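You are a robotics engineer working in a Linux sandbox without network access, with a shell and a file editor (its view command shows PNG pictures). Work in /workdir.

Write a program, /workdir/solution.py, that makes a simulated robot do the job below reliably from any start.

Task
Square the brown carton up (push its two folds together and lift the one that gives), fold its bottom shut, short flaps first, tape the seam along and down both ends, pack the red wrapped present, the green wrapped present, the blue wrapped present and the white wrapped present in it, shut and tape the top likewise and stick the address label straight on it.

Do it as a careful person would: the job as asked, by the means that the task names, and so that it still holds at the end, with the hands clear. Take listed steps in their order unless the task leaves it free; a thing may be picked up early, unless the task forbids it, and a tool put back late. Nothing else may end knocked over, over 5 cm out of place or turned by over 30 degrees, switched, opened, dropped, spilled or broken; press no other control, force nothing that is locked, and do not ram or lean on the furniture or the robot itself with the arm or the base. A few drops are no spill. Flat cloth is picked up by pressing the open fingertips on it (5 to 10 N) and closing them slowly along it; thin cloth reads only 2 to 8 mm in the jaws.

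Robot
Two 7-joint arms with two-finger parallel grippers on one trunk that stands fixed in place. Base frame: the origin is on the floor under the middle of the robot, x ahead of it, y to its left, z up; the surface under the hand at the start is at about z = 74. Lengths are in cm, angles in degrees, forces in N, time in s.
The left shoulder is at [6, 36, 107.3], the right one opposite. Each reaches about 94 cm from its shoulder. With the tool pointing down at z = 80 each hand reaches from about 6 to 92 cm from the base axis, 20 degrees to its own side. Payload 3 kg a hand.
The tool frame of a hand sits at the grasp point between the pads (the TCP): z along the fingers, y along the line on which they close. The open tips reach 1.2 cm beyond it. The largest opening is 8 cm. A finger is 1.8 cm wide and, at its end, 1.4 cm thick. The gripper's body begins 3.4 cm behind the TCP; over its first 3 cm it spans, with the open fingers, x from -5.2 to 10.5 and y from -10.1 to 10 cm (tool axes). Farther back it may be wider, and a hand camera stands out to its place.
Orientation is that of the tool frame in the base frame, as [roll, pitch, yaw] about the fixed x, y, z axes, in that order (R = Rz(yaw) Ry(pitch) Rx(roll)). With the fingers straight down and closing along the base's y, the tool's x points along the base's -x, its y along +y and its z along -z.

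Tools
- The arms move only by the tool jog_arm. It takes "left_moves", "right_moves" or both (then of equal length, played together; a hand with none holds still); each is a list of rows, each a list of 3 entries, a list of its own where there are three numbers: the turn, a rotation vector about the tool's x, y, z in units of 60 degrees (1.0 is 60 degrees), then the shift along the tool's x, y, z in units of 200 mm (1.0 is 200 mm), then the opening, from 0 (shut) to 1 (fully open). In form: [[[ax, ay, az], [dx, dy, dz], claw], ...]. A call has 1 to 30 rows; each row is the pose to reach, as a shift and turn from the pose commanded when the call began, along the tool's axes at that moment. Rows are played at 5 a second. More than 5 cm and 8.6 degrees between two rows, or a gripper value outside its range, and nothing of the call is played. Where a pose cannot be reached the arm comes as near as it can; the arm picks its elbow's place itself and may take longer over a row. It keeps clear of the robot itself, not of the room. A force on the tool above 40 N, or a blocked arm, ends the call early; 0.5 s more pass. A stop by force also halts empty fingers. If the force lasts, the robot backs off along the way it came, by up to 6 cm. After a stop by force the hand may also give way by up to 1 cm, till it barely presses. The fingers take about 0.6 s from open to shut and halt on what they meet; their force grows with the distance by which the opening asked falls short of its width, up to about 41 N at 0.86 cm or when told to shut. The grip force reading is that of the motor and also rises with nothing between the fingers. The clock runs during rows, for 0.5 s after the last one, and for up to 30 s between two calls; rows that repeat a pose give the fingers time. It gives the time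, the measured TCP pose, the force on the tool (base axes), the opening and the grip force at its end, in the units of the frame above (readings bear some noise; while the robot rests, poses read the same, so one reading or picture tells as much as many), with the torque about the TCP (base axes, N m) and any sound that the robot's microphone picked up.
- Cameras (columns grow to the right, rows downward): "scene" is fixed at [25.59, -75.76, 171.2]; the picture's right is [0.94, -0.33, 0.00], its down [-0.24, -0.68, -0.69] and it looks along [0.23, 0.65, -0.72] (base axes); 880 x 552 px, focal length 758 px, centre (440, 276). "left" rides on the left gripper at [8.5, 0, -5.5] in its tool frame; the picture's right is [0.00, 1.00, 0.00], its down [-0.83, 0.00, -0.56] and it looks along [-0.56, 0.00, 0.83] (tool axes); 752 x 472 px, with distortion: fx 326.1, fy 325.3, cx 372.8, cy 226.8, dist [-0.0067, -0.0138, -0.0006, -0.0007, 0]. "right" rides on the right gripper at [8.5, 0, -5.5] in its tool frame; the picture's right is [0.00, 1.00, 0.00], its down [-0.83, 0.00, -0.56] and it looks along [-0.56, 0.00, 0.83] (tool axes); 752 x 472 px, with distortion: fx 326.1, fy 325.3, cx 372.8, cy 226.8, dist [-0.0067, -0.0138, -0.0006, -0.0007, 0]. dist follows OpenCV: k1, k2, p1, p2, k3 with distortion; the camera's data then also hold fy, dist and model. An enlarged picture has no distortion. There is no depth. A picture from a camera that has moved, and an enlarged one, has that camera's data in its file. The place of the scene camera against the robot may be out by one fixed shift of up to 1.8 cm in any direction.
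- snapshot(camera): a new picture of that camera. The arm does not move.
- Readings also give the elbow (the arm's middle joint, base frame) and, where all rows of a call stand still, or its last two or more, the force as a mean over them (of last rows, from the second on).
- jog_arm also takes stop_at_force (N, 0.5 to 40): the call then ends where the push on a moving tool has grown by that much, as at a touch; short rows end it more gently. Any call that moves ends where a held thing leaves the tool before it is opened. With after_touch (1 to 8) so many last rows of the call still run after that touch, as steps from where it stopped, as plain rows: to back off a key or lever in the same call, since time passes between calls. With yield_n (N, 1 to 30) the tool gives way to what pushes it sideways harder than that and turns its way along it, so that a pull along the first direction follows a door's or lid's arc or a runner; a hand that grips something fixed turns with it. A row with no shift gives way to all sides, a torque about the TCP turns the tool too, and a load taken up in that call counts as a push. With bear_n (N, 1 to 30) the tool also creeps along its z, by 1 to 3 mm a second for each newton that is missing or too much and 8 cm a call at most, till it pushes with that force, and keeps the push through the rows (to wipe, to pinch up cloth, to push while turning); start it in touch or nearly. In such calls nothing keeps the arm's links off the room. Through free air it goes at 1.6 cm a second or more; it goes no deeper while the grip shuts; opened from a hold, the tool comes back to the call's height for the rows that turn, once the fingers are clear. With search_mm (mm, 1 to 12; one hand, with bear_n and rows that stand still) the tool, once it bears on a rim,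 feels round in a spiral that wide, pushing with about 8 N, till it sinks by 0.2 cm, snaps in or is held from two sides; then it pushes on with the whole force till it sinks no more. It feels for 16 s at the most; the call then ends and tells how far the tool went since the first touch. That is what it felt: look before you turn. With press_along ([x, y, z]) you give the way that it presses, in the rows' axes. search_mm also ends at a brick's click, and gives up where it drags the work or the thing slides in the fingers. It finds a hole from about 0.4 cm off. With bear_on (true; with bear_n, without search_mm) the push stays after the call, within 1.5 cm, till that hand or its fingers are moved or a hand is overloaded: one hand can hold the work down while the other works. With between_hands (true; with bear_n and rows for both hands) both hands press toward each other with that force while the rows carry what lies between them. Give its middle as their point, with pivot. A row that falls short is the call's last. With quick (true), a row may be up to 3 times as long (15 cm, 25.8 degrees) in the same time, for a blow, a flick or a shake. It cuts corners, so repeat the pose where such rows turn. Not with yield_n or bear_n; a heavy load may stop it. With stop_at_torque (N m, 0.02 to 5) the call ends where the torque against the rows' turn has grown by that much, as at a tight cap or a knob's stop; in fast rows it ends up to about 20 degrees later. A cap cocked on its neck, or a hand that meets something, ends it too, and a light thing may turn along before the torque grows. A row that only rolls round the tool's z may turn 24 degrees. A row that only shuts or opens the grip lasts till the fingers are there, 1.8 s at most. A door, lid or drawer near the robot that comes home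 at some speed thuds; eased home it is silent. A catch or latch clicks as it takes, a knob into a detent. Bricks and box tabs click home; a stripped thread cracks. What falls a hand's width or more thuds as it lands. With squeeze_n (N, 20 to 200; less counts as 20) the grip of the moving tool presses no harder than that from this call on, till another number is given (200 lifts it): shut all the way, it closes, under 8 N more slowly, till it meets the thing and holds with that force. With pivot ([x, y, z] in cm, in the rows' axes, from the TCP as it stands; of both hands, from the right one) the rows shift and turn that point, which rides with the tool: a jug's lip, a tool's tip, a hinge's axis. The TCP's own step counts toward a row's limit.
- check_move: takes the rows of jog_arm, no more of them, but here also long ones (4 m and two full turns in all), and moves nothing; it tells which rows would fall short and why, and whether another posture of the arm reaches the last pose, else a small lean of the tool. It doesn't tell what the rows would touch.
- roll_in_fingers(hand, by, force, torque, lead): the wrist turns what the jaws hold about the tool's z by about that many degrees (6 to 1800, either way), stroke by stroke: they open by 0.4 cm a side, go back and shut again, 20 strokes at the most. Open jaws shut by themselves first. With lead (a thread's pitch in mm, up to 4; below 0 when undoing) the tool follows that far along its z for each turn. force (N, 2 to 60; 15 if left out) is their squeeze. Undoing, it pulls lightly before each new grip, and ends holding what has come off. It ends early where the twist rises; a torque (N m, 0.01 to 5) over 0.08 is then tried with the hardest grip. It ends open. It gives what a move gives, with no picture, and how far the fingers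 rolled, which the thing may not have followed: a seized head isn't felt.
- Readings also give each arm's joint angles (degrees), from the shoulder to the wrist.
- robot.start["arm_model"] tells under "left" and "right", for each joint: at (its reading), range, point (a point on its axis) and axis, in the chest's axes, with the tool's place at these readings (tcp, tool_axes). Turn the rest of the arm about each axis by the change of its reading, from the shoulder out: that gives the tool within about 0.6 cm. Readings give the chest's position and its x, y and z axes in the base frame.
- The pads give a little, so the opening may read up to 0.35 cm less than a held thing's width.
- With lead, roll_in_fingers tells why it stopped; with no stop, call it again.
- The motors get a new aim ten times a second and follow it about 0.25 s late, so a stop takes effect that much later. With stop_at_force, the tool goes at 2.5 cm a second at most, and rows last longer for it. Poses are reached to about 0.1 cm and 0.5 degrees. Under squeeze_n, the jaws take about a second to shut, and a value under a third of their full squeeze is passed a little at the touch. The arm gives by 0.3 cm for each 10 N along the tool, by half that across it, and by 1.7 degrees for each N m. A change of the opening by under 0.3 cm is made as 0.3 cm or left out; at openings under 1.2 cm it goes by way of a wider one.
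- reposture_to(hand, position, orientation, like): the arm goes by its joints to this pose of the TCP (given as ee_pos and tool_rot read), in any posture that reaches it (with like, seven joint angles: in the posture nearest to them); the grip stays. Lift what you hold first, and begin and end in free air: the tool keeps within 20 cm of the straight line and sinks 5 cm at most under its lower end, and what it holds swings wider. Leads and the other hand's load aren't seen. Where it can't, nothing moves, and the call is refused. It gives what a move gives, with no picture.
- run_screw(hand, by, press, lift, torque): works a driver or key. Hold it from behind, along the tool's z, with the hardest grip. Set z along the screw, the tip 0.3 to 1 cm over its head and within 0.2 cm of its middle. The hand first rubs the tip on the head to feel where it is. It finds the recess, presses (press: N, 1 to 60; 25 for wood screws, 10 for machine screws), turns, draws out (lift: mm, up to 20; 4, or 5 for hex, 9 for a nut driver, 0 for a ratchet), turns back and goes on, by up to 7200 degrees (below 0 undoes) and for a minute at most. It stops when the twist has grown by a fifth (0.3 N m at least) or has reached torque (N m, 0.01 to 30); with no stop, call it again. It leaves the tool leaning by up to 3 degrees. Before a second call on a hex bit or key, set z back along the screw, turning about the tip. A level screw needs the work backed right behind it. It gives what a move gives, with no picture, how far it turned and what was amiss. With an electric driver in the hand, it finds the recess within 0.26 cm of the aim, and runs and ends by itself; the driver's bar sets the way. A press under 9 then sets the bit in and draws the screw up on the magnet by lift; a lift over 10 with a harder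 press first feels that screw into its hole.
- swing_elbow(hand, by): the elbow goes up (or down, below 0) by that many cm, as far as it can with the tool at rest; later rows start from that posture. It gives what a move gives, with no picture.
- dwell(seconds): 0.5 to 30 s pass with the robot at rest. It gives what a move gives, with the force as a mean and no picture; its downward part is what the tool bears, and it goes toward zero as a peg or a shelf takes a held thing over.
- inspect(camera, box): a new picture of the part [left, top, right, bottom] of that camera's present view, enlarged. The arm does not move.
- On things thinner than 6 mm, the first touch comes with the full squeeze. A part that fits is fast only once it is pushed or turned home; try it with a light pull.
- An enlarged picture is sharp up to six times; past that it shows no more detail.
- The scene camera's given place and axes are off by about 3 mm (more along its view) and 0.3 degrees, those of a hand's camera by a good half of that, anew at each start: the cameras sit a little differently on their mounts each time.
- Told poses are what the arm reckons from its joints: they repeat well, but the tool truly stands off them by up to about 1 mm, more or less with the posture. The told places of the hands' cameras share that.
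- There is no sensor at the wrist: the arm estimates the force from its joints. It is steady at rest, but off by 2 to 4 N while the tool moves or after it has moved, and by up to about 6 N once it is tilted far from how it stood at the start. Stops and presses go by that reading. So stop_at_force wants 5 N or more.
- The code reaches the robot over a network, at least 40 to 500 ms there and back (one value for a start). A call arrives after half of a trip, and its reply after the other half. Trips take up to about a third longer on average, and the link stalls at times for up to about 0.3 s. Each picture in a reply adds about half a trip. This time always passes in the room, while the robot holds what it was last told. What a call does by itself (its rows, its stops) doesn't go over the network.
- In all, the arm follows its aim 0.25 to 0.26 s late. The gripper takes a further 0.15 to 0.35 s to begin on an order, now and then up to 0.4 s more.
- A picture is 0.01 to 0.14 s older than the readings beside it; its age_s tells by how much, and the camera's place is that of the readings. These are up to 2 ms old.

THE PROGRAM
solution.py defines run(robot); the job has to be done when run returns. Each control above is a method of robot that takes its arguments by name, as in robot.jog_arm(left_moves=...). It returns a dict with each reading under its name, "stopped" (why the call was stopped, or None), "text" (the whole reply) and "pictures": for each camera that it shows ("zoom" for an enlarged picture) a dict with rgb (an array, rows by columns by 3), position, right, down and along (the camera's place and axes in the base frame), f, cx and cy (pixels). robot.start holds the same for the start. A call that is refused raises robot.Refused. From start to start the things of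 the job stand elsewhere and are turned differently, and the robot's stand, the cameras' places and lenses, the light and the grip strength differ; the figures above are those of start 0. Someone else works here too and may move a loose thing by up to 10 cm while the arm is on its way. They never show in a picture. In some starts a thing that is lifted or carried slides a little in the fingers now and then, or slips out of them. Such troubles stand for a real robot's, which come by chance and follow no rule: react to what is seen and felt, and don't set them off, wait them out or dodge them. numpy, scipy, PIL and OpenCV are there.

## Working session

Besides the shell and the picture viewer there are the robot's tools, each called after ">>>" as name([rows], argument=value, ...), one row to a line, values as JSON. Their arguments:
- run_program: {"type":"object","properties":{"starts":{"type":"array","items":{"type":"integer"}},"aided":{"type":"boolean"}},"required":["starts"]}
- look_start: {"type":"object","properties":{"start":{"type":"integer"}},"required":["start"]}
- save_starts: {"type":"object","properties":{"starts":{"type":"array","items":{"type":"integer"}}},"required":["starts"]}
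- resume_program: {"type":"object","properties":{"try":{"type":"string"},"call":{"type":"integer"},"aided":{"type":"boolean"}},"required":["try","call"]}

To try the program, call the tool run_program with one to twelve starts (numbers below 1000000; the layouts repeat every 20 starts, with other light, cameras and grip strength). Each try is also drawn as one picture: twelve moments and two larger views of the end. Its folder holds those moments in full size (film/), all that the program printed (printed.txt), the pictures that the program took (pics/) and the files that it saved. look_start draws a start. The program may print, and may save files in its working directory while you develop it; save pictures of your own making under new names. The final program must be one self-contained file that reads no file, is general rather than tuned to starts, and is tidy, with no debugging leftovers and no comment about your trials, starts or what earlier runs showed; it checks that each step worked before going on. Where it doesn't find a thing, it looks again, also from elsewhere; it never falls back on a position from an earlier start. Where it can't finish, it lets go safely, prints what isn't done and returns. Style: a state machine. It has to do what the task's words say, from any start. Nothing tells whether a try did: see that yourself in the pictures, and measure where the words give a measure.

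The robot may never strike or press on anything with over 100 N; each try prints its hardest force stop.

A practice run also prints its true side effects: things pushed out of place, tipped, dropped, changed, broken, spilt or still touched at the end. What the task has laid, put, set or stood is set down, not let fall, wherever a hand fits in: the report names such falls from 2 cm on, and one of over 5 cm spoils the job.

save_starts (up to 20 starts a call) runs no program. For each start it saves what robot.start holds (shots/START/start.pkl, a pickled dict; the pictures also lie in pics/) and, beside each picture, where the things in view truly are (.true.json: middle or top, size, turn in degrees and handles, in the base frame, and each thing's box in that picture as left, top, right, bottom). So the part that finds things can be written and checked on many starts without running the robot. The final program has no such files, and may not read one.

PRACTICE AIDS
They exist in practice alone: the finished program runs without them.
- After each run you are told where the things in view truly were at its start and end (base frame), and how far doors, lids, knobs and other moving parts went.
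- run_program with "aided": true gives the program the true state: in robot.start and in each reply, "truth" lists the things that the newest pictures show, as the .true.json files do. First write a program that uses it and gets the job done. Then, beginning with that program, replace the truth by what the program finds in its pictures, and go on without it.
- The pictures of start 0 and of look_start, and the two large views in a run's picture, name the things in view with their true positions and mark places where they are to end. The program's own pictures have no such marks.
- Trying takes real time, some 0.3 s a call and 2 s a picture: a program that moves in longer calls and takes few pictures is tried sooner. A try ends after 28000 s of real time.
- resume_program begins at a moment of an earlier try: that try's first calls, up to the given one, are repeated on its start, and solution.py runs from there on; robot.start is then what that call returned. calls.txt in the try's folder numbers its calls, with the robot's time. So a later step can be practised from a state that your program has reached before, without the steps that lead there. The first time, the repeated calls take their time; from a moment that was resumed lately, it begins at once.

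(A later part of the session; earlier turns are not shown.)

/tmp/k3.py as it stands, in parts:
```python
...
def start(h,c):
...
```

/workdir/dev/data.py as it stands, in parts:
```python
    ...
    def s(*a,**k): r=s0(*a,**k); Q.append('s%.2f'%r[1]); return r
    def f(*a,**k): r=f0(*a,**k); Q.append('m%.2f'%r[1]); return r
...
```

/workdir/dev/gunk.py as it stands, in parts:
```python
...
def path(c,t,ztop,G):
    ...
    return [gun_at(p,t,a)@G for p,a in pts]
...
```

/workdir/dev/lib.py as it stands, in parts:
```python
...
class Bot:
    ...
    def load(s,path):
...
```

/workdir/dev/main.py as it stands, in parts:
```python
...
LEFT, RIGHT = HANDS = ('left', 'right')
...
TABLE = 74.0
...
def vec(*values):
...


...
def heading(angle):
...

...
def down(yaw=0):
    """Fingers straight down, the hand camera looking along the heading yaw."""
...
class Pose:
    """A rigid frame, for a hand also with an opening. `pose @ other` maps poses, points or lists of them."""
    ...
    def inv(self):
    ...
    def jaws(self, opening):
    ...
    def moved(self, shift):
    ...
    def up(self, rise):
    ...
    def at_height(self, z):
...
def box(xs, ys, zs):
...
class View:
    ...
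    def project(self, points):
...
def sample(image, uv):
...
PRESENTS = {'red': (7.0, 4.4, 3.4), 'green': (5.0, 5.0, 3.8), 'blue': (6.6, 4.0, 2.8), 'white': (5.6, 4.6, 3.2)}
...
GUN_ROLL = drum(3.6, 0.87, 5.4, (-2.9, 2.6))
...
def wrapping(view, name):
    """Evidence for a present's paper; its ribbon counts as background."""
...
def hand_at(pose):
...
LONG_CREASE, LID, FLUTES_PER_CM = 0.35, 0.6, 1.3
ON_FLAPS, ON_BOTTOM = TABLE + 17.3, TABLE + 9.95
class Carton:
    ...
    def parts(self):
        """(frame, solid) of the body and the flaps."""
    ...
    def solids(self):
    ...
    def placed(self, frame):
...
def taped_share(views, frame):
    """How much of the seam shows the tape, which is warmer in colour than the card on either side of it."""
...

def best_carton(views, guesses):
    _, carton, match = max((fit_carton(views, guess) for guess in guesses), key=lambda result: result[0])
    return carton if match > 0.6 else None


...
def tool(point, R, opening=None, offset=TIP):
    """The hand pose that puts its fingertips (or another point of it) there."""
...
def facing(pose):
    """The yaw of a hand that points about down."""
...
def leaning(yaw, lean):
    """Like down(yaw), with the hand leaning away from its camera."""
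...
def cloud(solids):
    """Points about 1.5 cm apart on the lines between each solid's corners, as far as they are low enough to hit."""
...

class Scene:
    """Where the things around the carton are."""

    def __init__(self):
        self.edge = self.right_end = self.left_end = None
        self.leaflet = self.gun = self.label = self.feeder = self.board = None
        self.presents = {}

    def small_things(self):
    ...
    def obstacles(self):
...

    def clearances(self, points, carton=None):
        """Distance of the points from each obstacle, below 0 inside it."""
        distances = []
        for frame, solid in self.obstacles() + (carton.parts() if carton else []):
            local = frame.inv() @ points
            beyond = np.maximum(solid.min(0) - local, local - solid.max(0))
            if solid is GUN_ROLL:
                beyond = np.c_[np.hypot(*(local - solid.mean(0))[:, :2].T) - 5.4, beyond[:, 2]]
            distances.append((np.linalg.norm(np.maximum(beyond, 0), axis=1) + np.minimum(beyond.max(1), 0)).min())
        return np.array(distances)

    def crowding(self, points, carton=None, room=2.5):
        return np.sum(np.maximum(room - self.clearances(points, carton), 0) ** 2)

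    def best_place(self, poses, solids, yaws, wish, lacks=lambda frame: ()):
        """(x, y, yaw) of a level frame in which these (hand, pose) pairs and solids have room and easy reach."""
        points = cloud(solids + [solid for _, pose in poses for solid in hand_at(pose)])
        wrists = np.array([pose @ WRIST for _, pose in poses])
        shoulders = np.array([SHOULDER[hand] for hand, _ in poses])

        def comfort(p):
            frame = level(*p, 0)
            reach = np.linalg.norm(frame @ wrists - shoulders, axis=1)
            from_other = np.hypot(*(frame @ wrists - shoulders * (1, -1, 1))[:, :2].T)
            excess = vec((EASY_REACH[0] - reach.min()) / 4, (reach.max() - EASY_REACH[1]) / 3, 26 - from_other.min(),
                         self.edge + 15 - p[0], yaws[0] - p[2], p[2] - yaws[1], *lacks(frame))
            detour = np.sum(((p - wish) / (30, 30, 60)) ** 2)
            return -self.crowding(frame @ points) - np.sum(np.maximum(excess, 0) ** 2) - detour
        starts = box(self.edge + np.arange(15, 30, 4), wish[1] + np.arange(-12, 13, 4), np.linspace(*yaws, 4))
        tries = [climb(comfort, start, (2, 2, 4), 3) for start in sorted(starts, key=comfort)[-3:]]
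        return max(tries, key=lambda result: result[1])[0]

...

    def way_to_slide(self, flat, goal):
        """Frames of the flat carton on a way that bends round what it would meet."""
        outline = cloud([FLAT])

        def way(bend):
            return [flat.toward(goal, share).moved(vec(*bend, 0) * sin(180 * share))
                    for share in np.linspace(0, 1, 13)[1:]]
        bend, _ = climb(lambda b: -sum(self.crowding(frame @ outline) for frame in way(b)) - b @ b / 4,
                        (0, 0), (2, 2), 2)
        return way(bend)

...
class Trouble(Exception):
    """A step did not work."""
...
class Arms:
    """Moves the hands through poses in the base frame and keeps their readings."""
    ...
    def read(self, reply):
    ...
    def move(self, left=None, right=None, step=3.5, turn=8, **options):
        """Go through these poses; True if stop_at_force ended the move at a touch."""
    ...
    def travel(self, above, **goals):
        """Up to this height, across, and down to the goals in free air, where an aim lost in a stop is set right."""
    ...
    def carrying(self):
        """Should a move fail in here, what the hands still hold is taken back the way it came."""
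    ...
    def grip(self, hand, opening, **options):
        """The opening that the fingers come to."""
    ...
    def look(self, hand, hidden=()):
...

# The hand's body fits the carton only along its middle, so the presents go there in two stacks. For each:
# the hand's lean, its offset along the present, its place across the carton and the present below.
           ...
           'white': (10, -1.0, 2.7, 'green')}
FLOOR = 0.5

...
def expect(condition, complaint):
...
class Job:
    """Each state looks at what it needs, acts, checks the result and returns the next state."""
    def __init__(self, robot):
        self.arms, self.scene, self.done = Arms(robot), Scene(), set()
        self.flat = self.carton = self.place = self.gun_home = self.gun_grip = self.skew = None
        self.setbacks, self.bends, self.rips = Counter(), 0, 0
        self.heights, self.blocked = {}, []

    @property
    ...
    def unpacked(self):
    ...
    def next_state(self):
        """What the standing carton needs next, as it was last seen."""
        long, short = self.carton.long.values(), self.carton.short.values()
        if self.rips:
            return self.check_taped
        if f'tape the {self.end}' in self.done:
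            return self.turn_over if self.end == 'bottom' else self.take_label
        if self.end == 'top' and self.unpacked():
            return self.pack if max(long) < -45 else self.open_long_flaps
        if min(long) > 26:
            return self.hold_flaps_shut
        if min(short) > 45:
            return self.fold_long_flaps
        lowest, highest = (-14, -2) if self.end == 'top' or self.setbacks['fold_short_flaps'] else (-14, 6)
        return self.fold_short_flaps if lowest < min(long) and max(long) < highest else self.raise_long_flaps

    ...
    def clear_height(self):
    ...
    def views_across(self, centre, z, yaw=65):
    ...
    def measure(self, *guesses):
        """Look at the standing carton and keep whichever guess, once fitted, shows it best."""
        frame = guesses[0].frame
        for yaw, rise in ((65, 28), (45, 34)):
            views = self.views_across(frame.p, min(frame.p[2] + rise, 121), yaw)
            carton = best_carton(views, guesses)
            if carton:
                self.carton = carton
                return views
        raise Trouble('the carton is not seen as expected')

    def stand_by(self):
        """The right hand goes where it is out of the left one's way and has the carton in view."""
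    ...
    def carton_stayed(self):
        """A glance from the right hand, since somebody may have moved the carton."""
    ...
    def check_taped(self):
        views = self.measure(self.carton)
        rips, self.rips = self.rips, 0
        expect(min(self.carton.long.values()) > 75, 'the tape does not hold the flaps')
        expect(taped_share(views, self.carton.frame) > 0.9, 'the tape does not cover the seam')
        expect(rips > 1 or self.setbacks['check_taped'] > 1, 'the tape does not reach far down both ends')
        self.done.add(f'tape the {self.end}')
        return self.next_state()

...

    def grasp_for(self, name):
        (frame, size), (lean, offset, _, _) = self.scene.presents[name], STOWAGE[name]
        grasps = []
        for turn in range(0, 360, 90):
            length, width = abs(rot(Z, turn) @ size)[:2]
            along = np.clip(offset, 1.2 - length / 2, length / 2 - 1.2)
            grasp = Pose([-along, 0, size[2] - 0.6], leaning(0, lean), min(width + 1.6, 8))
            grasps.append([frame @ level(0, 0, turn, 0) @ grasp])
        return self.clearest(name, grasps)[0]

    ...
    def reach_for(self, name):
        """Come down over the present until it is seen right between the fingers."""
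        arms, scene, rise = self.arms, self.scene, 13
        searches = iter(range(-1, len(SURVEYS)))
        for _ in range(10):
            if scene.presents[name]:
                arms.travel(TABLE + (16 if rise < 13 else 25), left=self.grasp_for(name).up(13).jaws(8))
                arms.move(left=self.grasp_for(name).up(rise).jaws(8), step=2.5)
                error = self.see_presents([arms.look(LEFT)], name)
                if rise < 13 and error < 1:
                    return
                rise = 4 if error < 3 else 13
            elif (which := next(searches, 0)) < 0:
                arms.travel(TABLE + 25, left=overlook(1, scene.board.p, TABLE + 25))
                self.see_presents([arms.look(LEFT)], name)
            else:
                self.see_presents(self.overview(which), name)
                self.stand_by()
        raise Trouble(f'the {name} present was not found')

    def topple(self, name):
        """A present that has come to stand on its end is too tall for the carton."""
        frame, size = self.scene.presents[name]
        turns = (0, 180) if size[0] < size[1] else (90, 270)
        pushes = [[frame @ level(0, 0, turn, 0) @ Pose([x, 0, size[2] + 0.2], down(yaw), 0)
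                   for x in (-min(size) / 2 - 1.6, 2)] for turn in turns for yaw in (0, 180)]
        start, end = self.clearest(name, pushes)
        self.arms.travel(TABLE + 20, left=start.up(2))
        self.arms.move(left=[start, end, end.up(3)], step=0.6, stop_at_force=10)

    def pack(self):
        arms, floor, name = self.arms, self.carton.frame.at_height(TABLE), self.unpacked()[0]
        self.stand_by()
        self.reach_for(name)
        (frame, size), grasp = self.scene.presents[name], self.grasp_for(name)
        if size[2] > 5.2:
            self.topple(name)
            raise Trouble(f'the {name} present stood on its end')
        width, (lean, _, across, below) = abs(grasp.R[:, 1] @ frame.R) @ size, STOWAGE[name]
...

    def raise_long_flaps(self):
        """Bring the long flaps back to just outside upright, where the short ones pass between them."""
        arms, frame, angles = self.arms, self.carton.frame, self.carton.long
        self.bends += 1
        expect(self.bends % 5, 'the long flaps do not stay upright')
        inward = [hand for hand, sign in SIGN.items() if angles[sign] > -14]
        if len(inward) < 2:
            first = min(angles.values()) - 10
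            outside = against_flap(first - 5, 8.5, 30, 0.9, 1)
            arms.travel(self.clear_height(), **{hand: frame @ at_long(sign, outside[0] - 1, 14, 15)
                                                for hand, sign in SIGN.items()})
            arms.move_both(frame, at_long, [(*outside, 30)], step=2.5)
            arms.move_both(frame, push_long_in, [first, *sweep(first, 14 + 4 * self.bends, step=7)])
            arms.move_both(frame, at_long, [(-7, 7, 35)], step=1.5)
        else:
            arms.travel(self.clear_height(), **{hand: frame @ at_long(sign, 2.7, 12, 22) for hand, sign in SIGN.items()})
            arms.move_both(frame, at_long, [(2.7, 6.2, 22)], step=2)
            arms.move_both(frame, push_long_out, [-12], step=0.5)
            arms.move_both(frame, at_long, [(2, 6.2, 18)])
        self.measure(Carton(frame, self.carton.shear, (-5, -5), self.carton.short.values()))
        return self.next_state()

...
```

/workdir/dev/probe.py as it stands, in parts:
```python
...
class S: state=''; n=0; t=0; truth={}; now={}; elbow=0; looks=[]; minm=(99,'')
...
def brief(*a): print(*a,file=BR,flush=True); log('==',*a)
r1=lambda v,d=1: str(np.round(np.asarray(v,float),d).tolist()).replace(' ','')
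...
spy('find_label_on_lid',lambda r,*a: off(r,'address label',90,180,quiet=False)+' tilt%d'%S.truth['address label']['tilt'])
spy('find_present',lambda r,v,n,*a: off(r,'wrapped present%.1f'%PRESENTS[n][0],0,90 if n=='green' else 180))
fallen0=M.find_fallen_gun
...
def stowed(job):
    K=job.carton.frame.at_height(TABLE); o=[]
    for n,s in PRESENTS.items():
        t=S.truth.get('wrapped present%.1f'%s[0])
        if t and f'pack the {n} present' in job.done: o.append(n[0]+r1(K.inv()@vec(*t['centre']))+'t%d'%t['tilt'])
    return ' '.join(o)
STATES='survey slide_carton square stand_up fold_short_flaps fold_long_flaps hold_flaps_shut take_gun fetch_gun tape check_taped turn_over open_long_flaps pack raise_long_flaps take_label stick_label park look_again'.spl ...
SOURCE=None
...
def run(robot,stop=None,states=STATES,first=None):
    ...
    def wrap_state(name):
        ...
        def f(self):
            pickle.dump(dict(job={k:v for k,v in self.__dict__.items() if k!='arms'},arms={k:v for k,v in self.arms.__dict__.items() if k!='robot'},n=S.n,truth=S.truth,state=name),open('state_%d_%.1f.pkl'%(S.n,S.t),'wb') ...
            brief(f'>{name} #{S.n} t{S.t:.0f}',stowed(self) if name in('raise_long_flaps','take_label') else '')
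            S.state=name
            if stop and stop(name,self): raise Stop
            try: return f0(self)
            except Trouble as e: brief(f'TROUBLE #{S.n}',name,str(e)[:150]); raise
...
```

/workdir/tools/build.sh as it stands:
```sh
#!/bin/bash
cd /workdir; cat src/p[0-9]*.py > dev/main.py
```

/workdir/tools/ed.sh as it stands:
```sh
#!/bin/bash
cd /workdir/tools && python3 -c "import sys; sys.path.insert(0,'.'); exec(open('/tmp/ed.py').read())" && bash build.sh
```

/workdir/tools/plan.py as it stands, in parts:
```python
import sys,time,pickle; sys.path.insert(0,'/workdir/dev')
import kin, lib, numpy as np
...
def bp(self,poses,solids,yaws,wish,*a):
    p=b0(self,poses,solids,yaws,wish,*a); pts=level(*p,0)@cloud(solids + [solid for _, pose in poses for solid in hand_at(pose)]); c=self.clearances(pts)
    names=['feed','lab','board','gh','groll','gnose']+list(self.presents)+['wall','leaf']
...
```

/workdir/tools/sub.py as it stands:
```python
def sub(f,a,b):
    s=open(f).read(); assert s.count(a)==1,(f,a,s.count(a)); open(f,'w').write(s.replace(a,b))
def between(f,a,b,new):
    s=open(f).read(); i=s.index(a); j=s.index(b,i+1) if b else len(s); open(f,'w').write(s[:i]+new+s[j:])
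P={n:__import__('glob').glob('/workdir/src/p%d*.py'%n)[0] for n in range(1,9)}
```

```bash
cd /workdir; cat > /tmp/ed.py <<'EOF'
from sub import *
sub(P[4],'''def best_carton(''','''def find_inside(views, name, frame):
    """About where in the carton's frame a present shows inside it, None if it does not."""
    grid, points = box(np.arange(-44, 45) / 4, np.arange(-30, 31) / 4, (-5,)).reshape(89, 61, 3), []
    for view in views:
        paper = sample(wrapping(view, name), view.project(frame @ grid)) > 0
        points += list(grid[cv2.erode(np.uint8(paper), np.ones((5, 5)), borderValue=0) > 0])
    return np.mean(points, 0) if len(points) > 30 else None


def best_carton(''')
EOF
tools/ed.sh; sed -n 40,60p dev/data.py; cat > /tmp/ins.py <<'EOF'
import sys; sys.path.insert(0,'/workdir/dev')
from data import *
import main as M
from main import *
import inspect
src=inspect.getsource(find_inside).replace("np.mean(points, 0) if len(points) > 30 else None","(len(points),np.mean(points,0) if points else None)"); exec(src)
for run in sorted(glob.glob('/workdir/runs/064*')):
    B=open(run+'/brief.txt').read(); o=[run[-3:]]
    for n in [int(m) for m in re.findall(r'>(?:pack|raise_long_flaps) #(\d+)',B)][:5]:
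        try: f=pickle.load(open(f'{run}/fit_{n}.pkl','rb'))
        except FileNotFoundError: continue
        V=[look(run,k) for k in f['looks']]; F=f['got'].frame; s=[]
        for name in PRESENTS:
            k,p=find_inside(V,name,F); t=f['truth'].get('wrapped present%.1f'%PRESENTS[name][0]); tp=F.inv()@vec(*t['centre'])
            ins=abs(tp[0])<11 and abs(tp[1])<7.5
            if ins or k: s.append('%s%s%d%s'%('' if ins else '!',name[0],k,'(%.1f,%.1f)'%tuple((p-tp)[:2]) if k and ins else ''))
        o+=['|']+s
    print(*o)
EOF
python3 /tmp/ins.py
```

```text
def views(ps):
    V=[view(p) for p in ps]; tc=[V[0].table_colour(),V[1].table_colour()]
    for i,v in enumerate(V): v.balance(tc[i%2])
    return V
def gray(e): return cv2.cvtColor(np.uint8(np.clip(e*127+127,0,255)),cv2.COLOR_GRAY2BGR)
import pickle, os
def look(run,n):
    """The View of snapshot call n of that run, as the program had it."""
    d=pickle.load(open(f'{run}/look_{n}.pkl','rb')); h=d['hand']
    for p in sorted(glob.glob(f'{run}/pics/*_{h}.json')):
        if np.abs(np.array(json.load(open(p))['position'])-d['position']).max()<0.02 and int(os.path.basename(p)[:3])>=min(n,d.get('pic',n))*(not d.get('resumed')): break
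    else: return None
    o='left' if h=='right' else 'right'; p=p[:-4]+'png'
    v=M.View(cam.load(p),M.hand_at(d['pose'][h])[:3]+M.hand_at(d['pose'][o])+d['hidden']); v.balance(d['colour']); v.path=p; v.truth=d['truth']; return v
def fits(pattern):
    for f in sorted(glob.glob('/workdir/runs/'+pattern+'/fit_*.pkl'),key=lambda f:(os.path.dirname(f),int(f.split('_')[-1][:-4]))):
        d=pickle.load(open(f,'rb')); d['run']=os.path.dirname(f); d['tag']=f.split('/')[-2].replace('start','')+'#'+f.split('_')[-1][:-4]; yield d
def true_flaps(d):
    """true (long +1,-1, short +1,-1) upper flap angles in the fitted frame, and the true centre there"""
    T=d['truth']; K=d['got'].frame; end='bottom' if T['brown carton front bottom flap']['centre'][2]>T['brown carton front wall' if 'brown carton front wall' in T else 'brown carton']['centre'][2] else 'top'
    w={n:K.inv()@M.vec(*T['brown carton'+('' if n=='front' else f' {n} wall')]['centre']) for n in('front','back','left','right')}
140 | | r308(-0.3,0.9) | r254(-0.2,0.3) g103(-0.2,-1.3) | r52(-1.9,1.3) g86(-0.4,-1.1) b70(0.0,1.4) | r35(-2.9,0.6) g0 b63(0.3,1.2) w286(0.5,-0.2)
141
142 | | r307(-0.7,0.1) | r266(-0.7,-0.6) g74(-0.5,-1.2) | r85(-2.8,0.1) g61(-0.7,-0.9) b70(-0.2,1.1) | r84(-2.8,-0.0) g0 b75(-0.2,0.9) w307(0.3,-0.3)
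143 | | r141(-0.8,1.4) | r144(-0.9,1.0) g81(-0.6,-1.9) | r144(-0.9,1.0) g85(-0.8,-1.8) | r0 g63(-0.9,-1.1) b66(-0.3,1.3)
144 | | r246(-0.8,0.6) | r252(-0.9,0.5) g86(-0.8,-0.5) | r12(-3.4,-0.6) g71(-0.8,-0.3) b85(-0.4,1.3) | r12(-3.4,-0.7) g79(-0.9,-0.3) b93(-0.3,1.0)
145 | | r241(-0.5,0.8) | r232(-0.6,0.7) g121(-0.8,-1.2) | r15(-3.0,-0.1) g122(-0.9,-1.1) b100(0.0,0.9) | r11(-3.1,-0.8) g1(-3.2,-3.4) b97(0.0,0.9) w314(0.2,-0.5)
146 | | | r233(-0.6,0.9) | r235(-0.7,0.7) g83(-1.3,-1.3) | r9(-3.2,0.1) g101(-0.9,-1.2) b77(0.0,0.8)
147 | | r178(-0.5,1.3) | r167(-0.4,1.2) g93(-0.6,-1.3) | r0 g75(-0.6,-1.2) b75(-0.1,1.1) | r0 g67(-0.8,-1.1) b78(0.1,1.1) w120(0.5,-0.9)
148
149 | | r208(-0.8,1.2) | r200(-0.6,1.0) g91(-1.1,-1.0) | r1(-3.0,-2.2) g86(-1.2,-1.0) b62(-0.4,1.7) | r5(-3.1,-0.9) g1(-3.1,-2.8) b58(-0.3,1.5) w307(0.2,-0.2)
150 | | r244(-1.0,1.2) | r218(-1.0,0.9) g84(-1.2,-0.6) | r6(-3.5,-0.9) g74(-1.5,-0.6) b76(-0.6,1.6) | r9(-3.5,-0.8) g0 b79(-0.6,1.2) w308(-0.1,-0.2)
151 | | r255(-0.4,0.9) | r239(-0.4,0.7) g110(-0.4,-1.3) | r132(0.0,1.2) g108(-0.4,-1.3) b51(0.9,0.2) | r5(0.0,-2.6) g2(-2.9,-3.3) b115(0.3,0.1) w333(0.5,-0.2)
```

```bash
cd /workdir; cat > /tmp/ed.py <<'EOF'
from sub import *
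sub(P[4],"return np.mean(points, 0) if len(points) > 30 else None","return np.mean(points, 0) if len(points) > 20 else None")
between(P[6],"    def clearances(self, points, carton=None):","    def best_place(",'''    def crowding(self, points, carton=None, room=2.5):
        return np.sum(np.maximum(room - clearances(points, self.obstacles() + (carton.parts() if carton else [])), 0) ** 2)

''')
sub(P[6],'''class Scene:''','''def clearances(points, things):
    """Distance of the points from each (frame, solid), below 0 inside it."""
    distances = []
    for frame, solid in things:
        local = frame.inv() @ points
        beyond = np.maximum(solid.min(0) - local, local - solid.max(0))
        if solid is GUN_ROLL:
            beyond = np.c_[np.hypot(*(local - solid.mean(0))[:, :2].T) - 5.4, beyond[:, 2]]
        distances.append((np.linalg.norm(np.maximum(beyond, 0), axis=1) + np.minimum(beyond.max(1), 0)).min())
    return np.array(distances)


def room_beside(carton, grasp):
    """How far a hand that comes down to this pose stays from the carton."""
    return clearances(cloud(hand_at(grasp) + hand_at(grasp.up(4))), carton.parts()).min()


class Scene:''')
sub(P[6],'''    def way_to_slide(''','''    def way_aside(self, carton, side, grasp):
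        """A short shift of the carton, away from this side, that gives the hand room for the grasp."""
        outline = cloud(carton.solids())

        def cost(way):
            lacks = vec(2 - room_beside(carton, grasp.moved(-way)), self.edge + 14 - (carton.frame.p + way)[0])
            return np.sum(np.maximum(lacks, 0) ** 2) + self.crowding(outline + way, None, 1.5) + np.linalg.norm(way) / 10
        return min((length * heading(carton.frame.yaw - side * angle)
                    for length in (4, 7, 10, 13) for angle in range(45, 136, 15)), key=cost)

    def way_to_slide(''')
between(P[8],"# The hand's body fits","FLOOR = 0.5",'''# The hand's body fits the carton only along its middle, so the presents go there in two stacks, the right one first.
# For each layer and stack: the hand's lean, its offset along the present and its place across the carton.
STOWAGE = (((15, 1.6, 0.3), (20, -1.0, 2.7)), ((0, 1.4, -2.0), (10, -1.0, 2.7)))
''')
sub(P[8],"        self.heights, self.blocked = {}, []\n","        self.stacks, self.blocked, self.views, self.lifted, self.jams = ([], []), [], [], None, 0\n")
sub(P[8],'''            views = self.views_across(frame.p, min(frame.p[2] + rise, 121), yaw)
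            carton = best_carton(views, guesses)
            if carton:
                self.carton = carton
                return views
''','''            self.views = self.views_across(frame.p, min(frame.p[2] + rise, 121), yaw)
            carton = best_carton(self.views, guesses)
            if carton:
                self.carton = carton
                return
''')
sub(P[8],"        views = self.measure(self.carton)\n","        self.measure(self.carton)\n")
sub(P[8],"taped_share(views, self.carton.frame)","taped_share(self.views, self.carton.frame)")
sub(P[8],'''        if self.end == 'top' and self.unpacked():
''','''        if self.lifted and find_inside(self.views, self.unpacked()[0], self.carton.frame) is not None:
            return self.take_out
        if self.end == 'top' and self.unpacked():
''')
between(P[8],"    def grasp_for(self, name):","        grasps = []",'''    def next_stack(self):
        return int(len(self.stacks[1]) < len(self.stacks[0]))

    def stowage(self, stack):
        return STOWAGE[bool(self.stacks[stack])][stack]

    def stowed(self, stack, height):
        """The left hand's pose with a present of this height on that stack."""
        lean, _, across = self.stowage(stack)
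        z = FLOOR + height + (sum(self.stacks[stack]) - 0.2 if self.stacks[stack] else 0)
        return self.carton.frame.at_height(TABLE) @ Pose([0, across, z], leaning(-90, lean), 0)

    def grasp_for(self, name):
        (frame, size), (lean, offset, _) = self.scene.presents[name], self.stowage(self.next_stack())
''')
sub(P[8],'''            if scene.presents[name]:
                arms.travel(TABLE + (16 if rise < 13 else 25), left=self.grasp_for(name).up(13).jaws(8))
                arms.move(left=self.grasp_for(name).up(rise).jaws(8), step=2.5)
''','''            if scene.presents[name]:
                grasp = self.grasp_for(name).jaws(8)
                if room_beside(self.carton, grasp) < 0.3:
                    self.draw_carton_aside(grasp)
                    raise Trouble(f'the {name} present lay too close to the carton')
                arms.travel(TABLE + (16 if rise < 13 else 25), left=grasp.up(13))
                arms.move(left=grasp.up(rise), step=2.5)
''')
sub(P[8],'''    def topple(self, name):''','''    def draw_carton_aside(self, grasp):
        """Press on the long wall that is nearer to the grasp and slide the carton away from it."""
        arms, frame = self.arms, self.carton.frame
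        side = np.sign((frame.inv() @ grasp.p)[1])
        way, press = self.scene.way_aside(self.carton, side, grasp), frame @ tool([0, 7.3 * side, LID], down(-90), 6)
        arms.travel(self.clear_height(), left=press.up(3))
        expect(arms.move(left=press.up(-1), step=0.3, stop_at_force=6), 'the wall of the carton was missed')
        press = arms.aim[LEFT].up(-0.5)
        arms.move(left=press, step=0.3)
        arms.move(left=press.moved(way), step=0.7)
        self.carton = self.carton.placed(frame.moved(way))

    def topple(self, name):''')
between(P[8],"    def pack(self):","    def raise_long_flaps(",'''    def push_stack_aside(self):
        """Push the right stack's upper present over to the wall, to make room for the left stack."""
        floor, top = self.carton.frame.at_height(TABLE), FLOOR + sum(self.stacks[0])
        way = [floor @ Pose([0, y, top + z], leaning(-90, lean), 2)
               for y, z, lean in ((3.8, 2.2, 24), (3.8, 0.3, 24), (0.8, 0.3, 16), (1.5, 1.1, 17))]
        self.arms.travel(TABLE + top + 2.2, left=way[0])
        self.arms.move(left=way, step=0.7, stop_at_force=15)
        self.arms.move(left=self.arms.aim[LEFT].at_height(TABLE + 25), step=2.5)

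    def count_packed(self, name):
        self.scene.presents[name], self.lifted, self.jams = None, None, 0
        self.done.add(f'pack the {name} present')

    def pack(self):
        arms, name, stack = self.arms, self.unpacked()[0], self.next_stack()
        self.stand_by()
        if self.jams and stack:
            arms.travel(TABLE + 25, left=self.stowed(1, 0).at_height(TABLE + 16).jaws(2))
            self.push_stack_aside()
        self.reach_for(name)
        (frame, size), grasp = self.scene.presents[name], self.grasp_for(name)
        if size[2] > 5.2:
            self.topple(name)
            raise Trouble(f'the {name} present stood on its end')
        width, stowed = abs(grasp.R[:, 1] @ frame.R) @ size, self.stowed(stack, size[2])
        arms.move(left=grasp.up(3), step=2.5)
        if arms.move(left=grasp, step=0.5, stop_at_force=10):
            self.blocked.append(grasp)
            raise Trouble(f'the hand met something on its way to the {name} present')
        expect(abs(arms.grip(LEFT, 0, squeeze_n=20) - width) < 0.5, f'the {name} present was missed')
        self.lifted = grasp
        with arms.carrying():
            arms.move(left=grasp.jaws(0).up(3), step=1.5)
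            arms.move(left=[grasp.jaws(0).at_height(TABLE + 25), stowed.at_height(TABLE + 25)])
            expect(self.carton_stayed(), 'the carton has moved')
            arms.move(left=stowed.at_height(TABLE + 16), step=2.5)
            arms.move(left=stowed, step=0.5, stop_at_force=12)
            if arms.aim[LEFT].p[2] > (ON_BOTTOM - 1.2 if self.jams else stowed.p[2] + 1.5):
                self.jams += 1
                raise Trouble(f'the {name} present does not go in')
        expect(abs(arms.pose[LEFT].opening - width) < 0.5, f'the {name} present slipped out')
        arms.grip(LEFT, min(width + 1.2, 8))
        self.stacks[stack].append(size[2])
        self.count_packed(name)
        if not stack and len(self.stacks[0]) == 1:
            self.push_stack_aside()
        self.measure(self.carton)
        return self.next_state()

    def take_out(self):
        """A present that fell into the carton goes back to where it lay; where the hand cannot get at it, it stays."""
        arms, name, frame = self.arms, self.unpacked()[0], self.carton.frame
        x, y, _ = find_inside(self.views, name, frame) + 0.6 * X
        stack, height = int(y > 0), PRESENTS[name][2]
        if abs(x) > 4 or self.setbacks['take_out'] % 3 == 2:
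            self.stacks[stack].extend([height] * int(abs(x) < 4))
            self.count_packed(name)
            return self.next_state()
        grasp = self.stowed(stack, height).moved(np.clip(x, -0.8, 0.8) * frame.R[:, 0]).jaws(8)
        back = Pose(self.lifted.p, leaning(facing(self.lifted), self.stowage(stack)[0]), 0)
        self.stand_by()
        arms.travel(TABLE + 25, left=grasp.at_height(TABLE + 16))
        arms.move(left=grasp, step=0.5, stop_at_force=10)
        expect(arms.grip(LEFT, 0, squeeze_n=20) > 2.4, f'the {name} present was missed in the carton')
        with arms.carrying():
            arms.move(left=arms.aim[LEFT].at_height(TABLE + 16), step=0.5, stop_at_force=20)
            arms.travel(TABLE + 25, left=back.up(5))
        arms.move(left=back.up(-2), step=0.4, stop_at_force=7)
        arms.grip(LEFT, 8)
        return self.look_again

''')
EOF
tools/ed.sh; sed -i 's/c=self.clearances(pts)/c=clearances(pts,self.obstacles())/' tools/plan.py; sed -i "s/open_long_flaps pack raise/open_long_flaps pack take_out raise/" dev/probe.py; cat > /tmp/rb.py <<'EOF'
import sys,glob,pickle,re; sys.path.insert(0,'/workdir/dev')
from main import *
for r in sorted(glob.glob('/workdir/runs/06[0-4]*')):
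    o=[]
    for f in sorted(glob.glob(r+'/state_*.pkl'),key=lambda f:int(f.split('state_')[1].split('_')[0])):
        try: d=pickle.load(open(f,'rb'))
        except Exception: continue
        if d['state']!='pack': continue
        job=Job.__new__(Job); job.__dict__.update(d['job']); job.blocked=[]; k=4-len(job.unpacked()); job.stacks=([3]*((k+1)//2),[3]*(k//2)); n=job.unpacked()[0]
        if not isinstance(job.scene.presents[n],Present): continue
        o.append('%s%.1f'%(n[0],room_beside(job.carton,job.grasp_for(n).jaws(8))))
    if o: print(r[-12:],*o)
EOF
python3 /tmp/rb.py
```

```text
060_start107 r19.9 g4.9 b23.9 w11.9
060_start108 r16.5 g14.2 b9.8 w4.8
060_start109 r13.2 g9.9 b8.1 w1.8
060_start111 r10.7 g16.6 b4.6 w15.7
060_start112 r7.1 g7.6 b14.7 w15.1
060_start113 r20.1 g8.2 b19.2 w5.2
060_start114 r25.7 g24.7 b19.4 w18.4
061_start115 r16.8 g5.1 g5.5 g5.4
061_start116 r16.5 g11.4 b22.1 w17.4
061_start117 r18.6 g23.5 b13.1 w14.8
061_start118 r11.3 g17.2 b5.1 b5.1 b5.2
061_start119 r20.9 g26.6 b24.9 w27.9
061_start120 r13.3 r13.4 g7.9 b20.9 w13.9
061_start121 r8.8 g15.5 b15.3 w17.2 w19.5
061_start123 r7.1 g13.8 b10.9 w14.7
061_start124 r15.7 g8.1 b10.6 w2.0
061_start126 r13.1 g18.6 b11.7 w17.0
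062_start127 r19.8 g5.6 b22.7 w11.5
062_start131 r9.9 g16.0 b3.1 w15.5
062_start133 r17.9 g6.8 b17.2 w4.2
062_start137 r17.3 g22.2 b11.6 w13.4
064_start140 r12.9 g5.2 b20.1 w12.3
064_start142 r2.2 g8.4 b2.7 w8.4
064_start143 r7.4 g13.9 b9.5 b9.7 w12.5
064_start144 r13.6 g9.3 b10.2 w1.8 w1.7 w0.8 w0.7 w0.7
064_start145 r13.4 g6.1 b14.7 w1.3
064_start146 r12.6 r12.6 g18.7 b11.4 w17.0
064_start147 r14.8 g1.6 b19.3 w7.0
064_start149 r14.8 g11.7 b8.8 w2.4
064_start150 r12.5 g0.7 b15.2 w2.4
064_start151 r10.4 g16.6 b4.3 w16.7
```

```bash
cd /workdir; cat > /tmp/ed.py <<'EOF'
from sub import *
sub(P[8],'''        self.arms.travel(TABLE + top + 2.2, left=way[0])
        self.arms.move(left=way, step=0.7, stop_at_force=15)
''','''        self.arms.move(left=[self.arms.aim[LEFT].at_height(way[0].p[2]), *way], step=0.7, stop_at_force=15)
''')
EOF
tools/ed.sh; cat >> dev/probe.py <<'EOF'

# ---- deliberate drops, to practise the recoveries
def sabotage(robot,presents=0,gun=None,plan=None):
    rng=np.random.default_rng(int(abs(np.sum(robot.start['pictures']['left']['rgb'][::7,::7].astype(int))))+int(time.time()))
    names=list(rng.permutation(list(PRESENTS))[:presents])
    D={n:('across',rng.uniform(5,22)) if rng.random()<0.6 else ('down',rng.uniform(10,24)) for n in names}
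    if gun: D['gun']=(gun,rng.choice(['out','back']),rng.uniform(0.05,0.95))
    if plan: D=dict(plan)
    brief('sabotage',D); call1=Arms.call
    def call(self,name,**k):
        job=S.job; hit=None
        if name=='jog_arm':
            f=sys._getframe(1); stack=[]
            while f: stack.append(f.f_code.co_name); f=f.f_back
            def poses(h): return [self.aim[h]@Pose(20*np.array(s),Rotation.from_rotvec(np.radians(60*np.array(t))).as_matrix()) for t,s,c in k[h+'_moves']]
            n=job.unpacked()[0] if job.unpacked() else None
            if S.state=='pack' and n in D and 'left_moves' in k and self.aim[LEFT].opening==0 and self.pose[LEFT].opening>2.5:
                kind,v=D[n]
                for i,p in enumerate(poses(LEFT)):
                    r=np.hypot(*(p.p-job.carton.frame.p)[:2])
                    if p.p[2]>TABLE+8 and (r<v if kind=='across' else r<4 and p.p[2]<TABLE+v): hit=(LEFT,i,n,p); break
            if 'gun' in D and 'carry_gun' in stack and job.end==D['gun'][0] and ('put_gun_back' in stack)==(D['gun'][1]=='back'):
                i=int(D['gun'][2]*len(k['right_moves'])); hit=(RIGHT,i,'gun',poses(RIGHT)[i])
        if not hit: return call1(self,name,**k)
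        h,i,n,p=hit; del D[n]; rows=k[h+'_moves']; w=min((self.pose[h].opening+1.0)/8,1); j=max(i-3,0)
        rows=rows[:j]+[[r[0],r[1],w] for r in rows[j:i+2]]; rows+=[rows[-1]]*3
        r=dict(call1(self,name,**{h+'_moves':rows[:30]})); call1(self,name,**{h+'_moves':[[[0,0,0],[0,0,0],0.0]]})
        brief('DROP',n,'at K',r1(job.carton.frame.at_height(TABLE).inv()@p.p),'o',self.pose[h].opening)
        r['stopped']='stopped in row %d (%s hand): the held thing left the tool'%(i,h); return r
    Arms.call=call
EOF
python3 - <<'EOF'
s=open('/workdir/dev/probe.py').read()
s=s.replace("stowed(self) if name in('raise_long_flaps','take_label') else ''","stowed(self) if name in('raise_long_flaps','take_label','take_out') or name=='pack' and self.lifted else ''")
s=s.replace("if t and f'pack the {n} present' in job.done: o.append","if t and (f'pack the {n} present' in job.done or n==job.unpacked()[0]): o.append")
open('/workdir/dev/probe.py','w').write(s)
EOF
cat > solution.py <<'EOF'
import sys; sys.path.insert(0,'/workdir/dev')
import probe
def run(robot):
    probe.sabotage(robot,presents=2,gun='top')
    probe.run(robot,stop=lambda name,job: name=='look_again' and sum(job.setbacks.values())>14)
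EOF
cd dev; timeout 200 python3 mock.py 2>&1 | tail -3; cat mock.py | head -50; grep -h "left the tool" ../runs/06[1-4]*/brief.txt | grep "^#" | cut -c1-90
```

```text
stick_label 261 650
park 278 689
{'stick the label on', 'pack the green present', 'fold the bottom', 'square the carton', 'tape the bottom', 'pack the blue present', 'fold the top', 'tape the top', 'pack the white present', 'pack the red present'} 279 693.5000000000001
"""Dry run of the job with a robot that does what it is told and finders that tell what is expected."""
import sys, pickle, glob, numpy as np, main as M
from main import *
class Robot:
    class Refused(Exception): pass
    def __init__(s):
        s.pose={LEFT:Pose([46.7,27.7,108],down(0),8),RIGHT:Pose([40.9,-3.8,107],down(0),8)}; s.n=0; s.t=0; s.start=s.reply(); s.log=[]
    def reply(s):
        r={'stopped':None,'heard':'rip, rip'}
        for h in HANDS:
            r.update({h+'_ee_pos':s.pose[h].p,h+'_tool_rot':Rotation.from_matrix(s.pose[h].R).as_euler('xyz',degrees=True),h+'_opening':max(s.pose[h].opening,0.35),h+'_force':[0,0,0],h+'_moment':[0,0,0],h+'_grasp_force':30,h+'_joint angles':[0,0,10,0,0,0,0]})
        return r
    def jog_arm(s,**k):
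        s.n+=1; p0=dict(s.pose)
        for h in HANDS:
            for row in k.get(h+'_moves',[]):
                T=p0[h]@Pose(np.array(row[1])*20,Rotation.from_rotvec(np.radians(np.array(row[0])*60)).as_matrix(),row[2]*8)
                g=s.pose[h].gap(T); assert g[0]<=5 and g[1]<=8.6,g
                s.pose[h]=T; s.log.append((h,T,s.state))
        s.t+=0.7+0.2*max(len(k.get(h+'_moves',[])) for h in HANDS)
        return s.reply()
    def dwell(s,seconds): s.t+=seconds; return s.reply()
    def reposture_to(s,**k): return s.reply()
def setup(path):
    d=pickle.load(open(path,'rb')); r=Robot(); job=Job(r); job.__dict__.update(d['job'])
    sc=job.scene; sc.presents={n:p if isinstance(p,Present) or p is None else Present(p,vec(*PRESENTS[n])) for n,p in sc.presents.items()}
    true=dict(sc.presents); gun=sc.gun; label=sc.label
    Arms.look=lambda self,hand,hidden=(): None
    M.expect=lambda c,m: c or print('   (expect)',m)
    M.best_carton=lambda v,g: g[0]
    M.taped_share=lambda *a: 1
    M.find_gun=lambda v: gun; M.find_label=lambda v: label; M.find_label_on_lid=lambda v,g: g
    M.find_present=lambda v,n,*a: true[n]
    M.follow_flat_carton=lambda v,f: f; M.find_flat_carton=lambda v: job.scene.place_for_squaring(job.flat)
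    M.find_lying_carton=lambda v,f: (*(f@vec(-7.5,0,0))[:2],f.yaw,70)
    return r,job
if __name__=='__main__':
    r,job=setup(sorted(glob.glob('/workdir/runs/059_start101/state_*.pkl'),key=lambda f:int(f.split('_')[-2]))[1])
    state=job.slide_carton
    for _ in range(40):
        r.state=state.__name__; print(r.state,r.n,round(r.t)); state=state()
        if not state: break
    print(job.done,r.n,r.t)
#181 ['pack:1539'] stopped in row 2 (left hand): the held thing left the tool; the command
#331 ['tape:1394'] stopped in row 14 (right hand): the held thing left the tool; the comma
#354 ['put_gun_back:1422', 'check_taped:1427'] stopped in row 7 (right hand): the held thi
#123 ['tape:1395'] stopped in row 5 (right hand): the held thing left the tool; the comman
#84 ['take_gun:1339'] stopped in row 6 (right hand): the held thing left the tool; the com
#317 ['tape:1394'] stopped in row 13 (right hand): the held thing left the tool; the comma
#345 ['lay_gun_down:1321', 'put_gun_back:1423'] stopped in row 5 (right hand): the held th
#181 ['tape:1540'] stopped in row 3 (right hand): the held thing left the tool; the comman
#245 ['let_go:1804'] stopped in row 18 (right hand): the held thing left the tool; the com
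#79 ['turn_carton:1359', 'fold_long_flaps:1387'] stopped in row 16 (right hand): the held 
#151 ['tape:1541'] stopped in row 4 (right hand): the held thing left the tool; the comman
#180 ['tape:1540'] stopped in row 1 (right hand): the held thing left the tool; the comman
#239 ['tape:1542'] stopped in row 14 (right hand): the held thing left the tool; the comma
#170 ['take_gun:1475'] stopped in row 8 (right hand): the held thing left the tool; the co
#91 ['take_gun:1476'] stopped in row 7 (right hand): the held thing left the tool; the com
#205 ['pack:1769'] stopped in row 4 (left hand): the held thing left the tool; the command
#265 ['pack:1769'] stopped in row 10 (left hand): the held thing left the tool; the comman
#167 ['pack:1769'] stopped in row 4 (left hand): the held thing left the tool; the command
#316 ['carry_gun:1601', 'run_tape:1617'] stopped in row 13 (right hand): the held thing le
```

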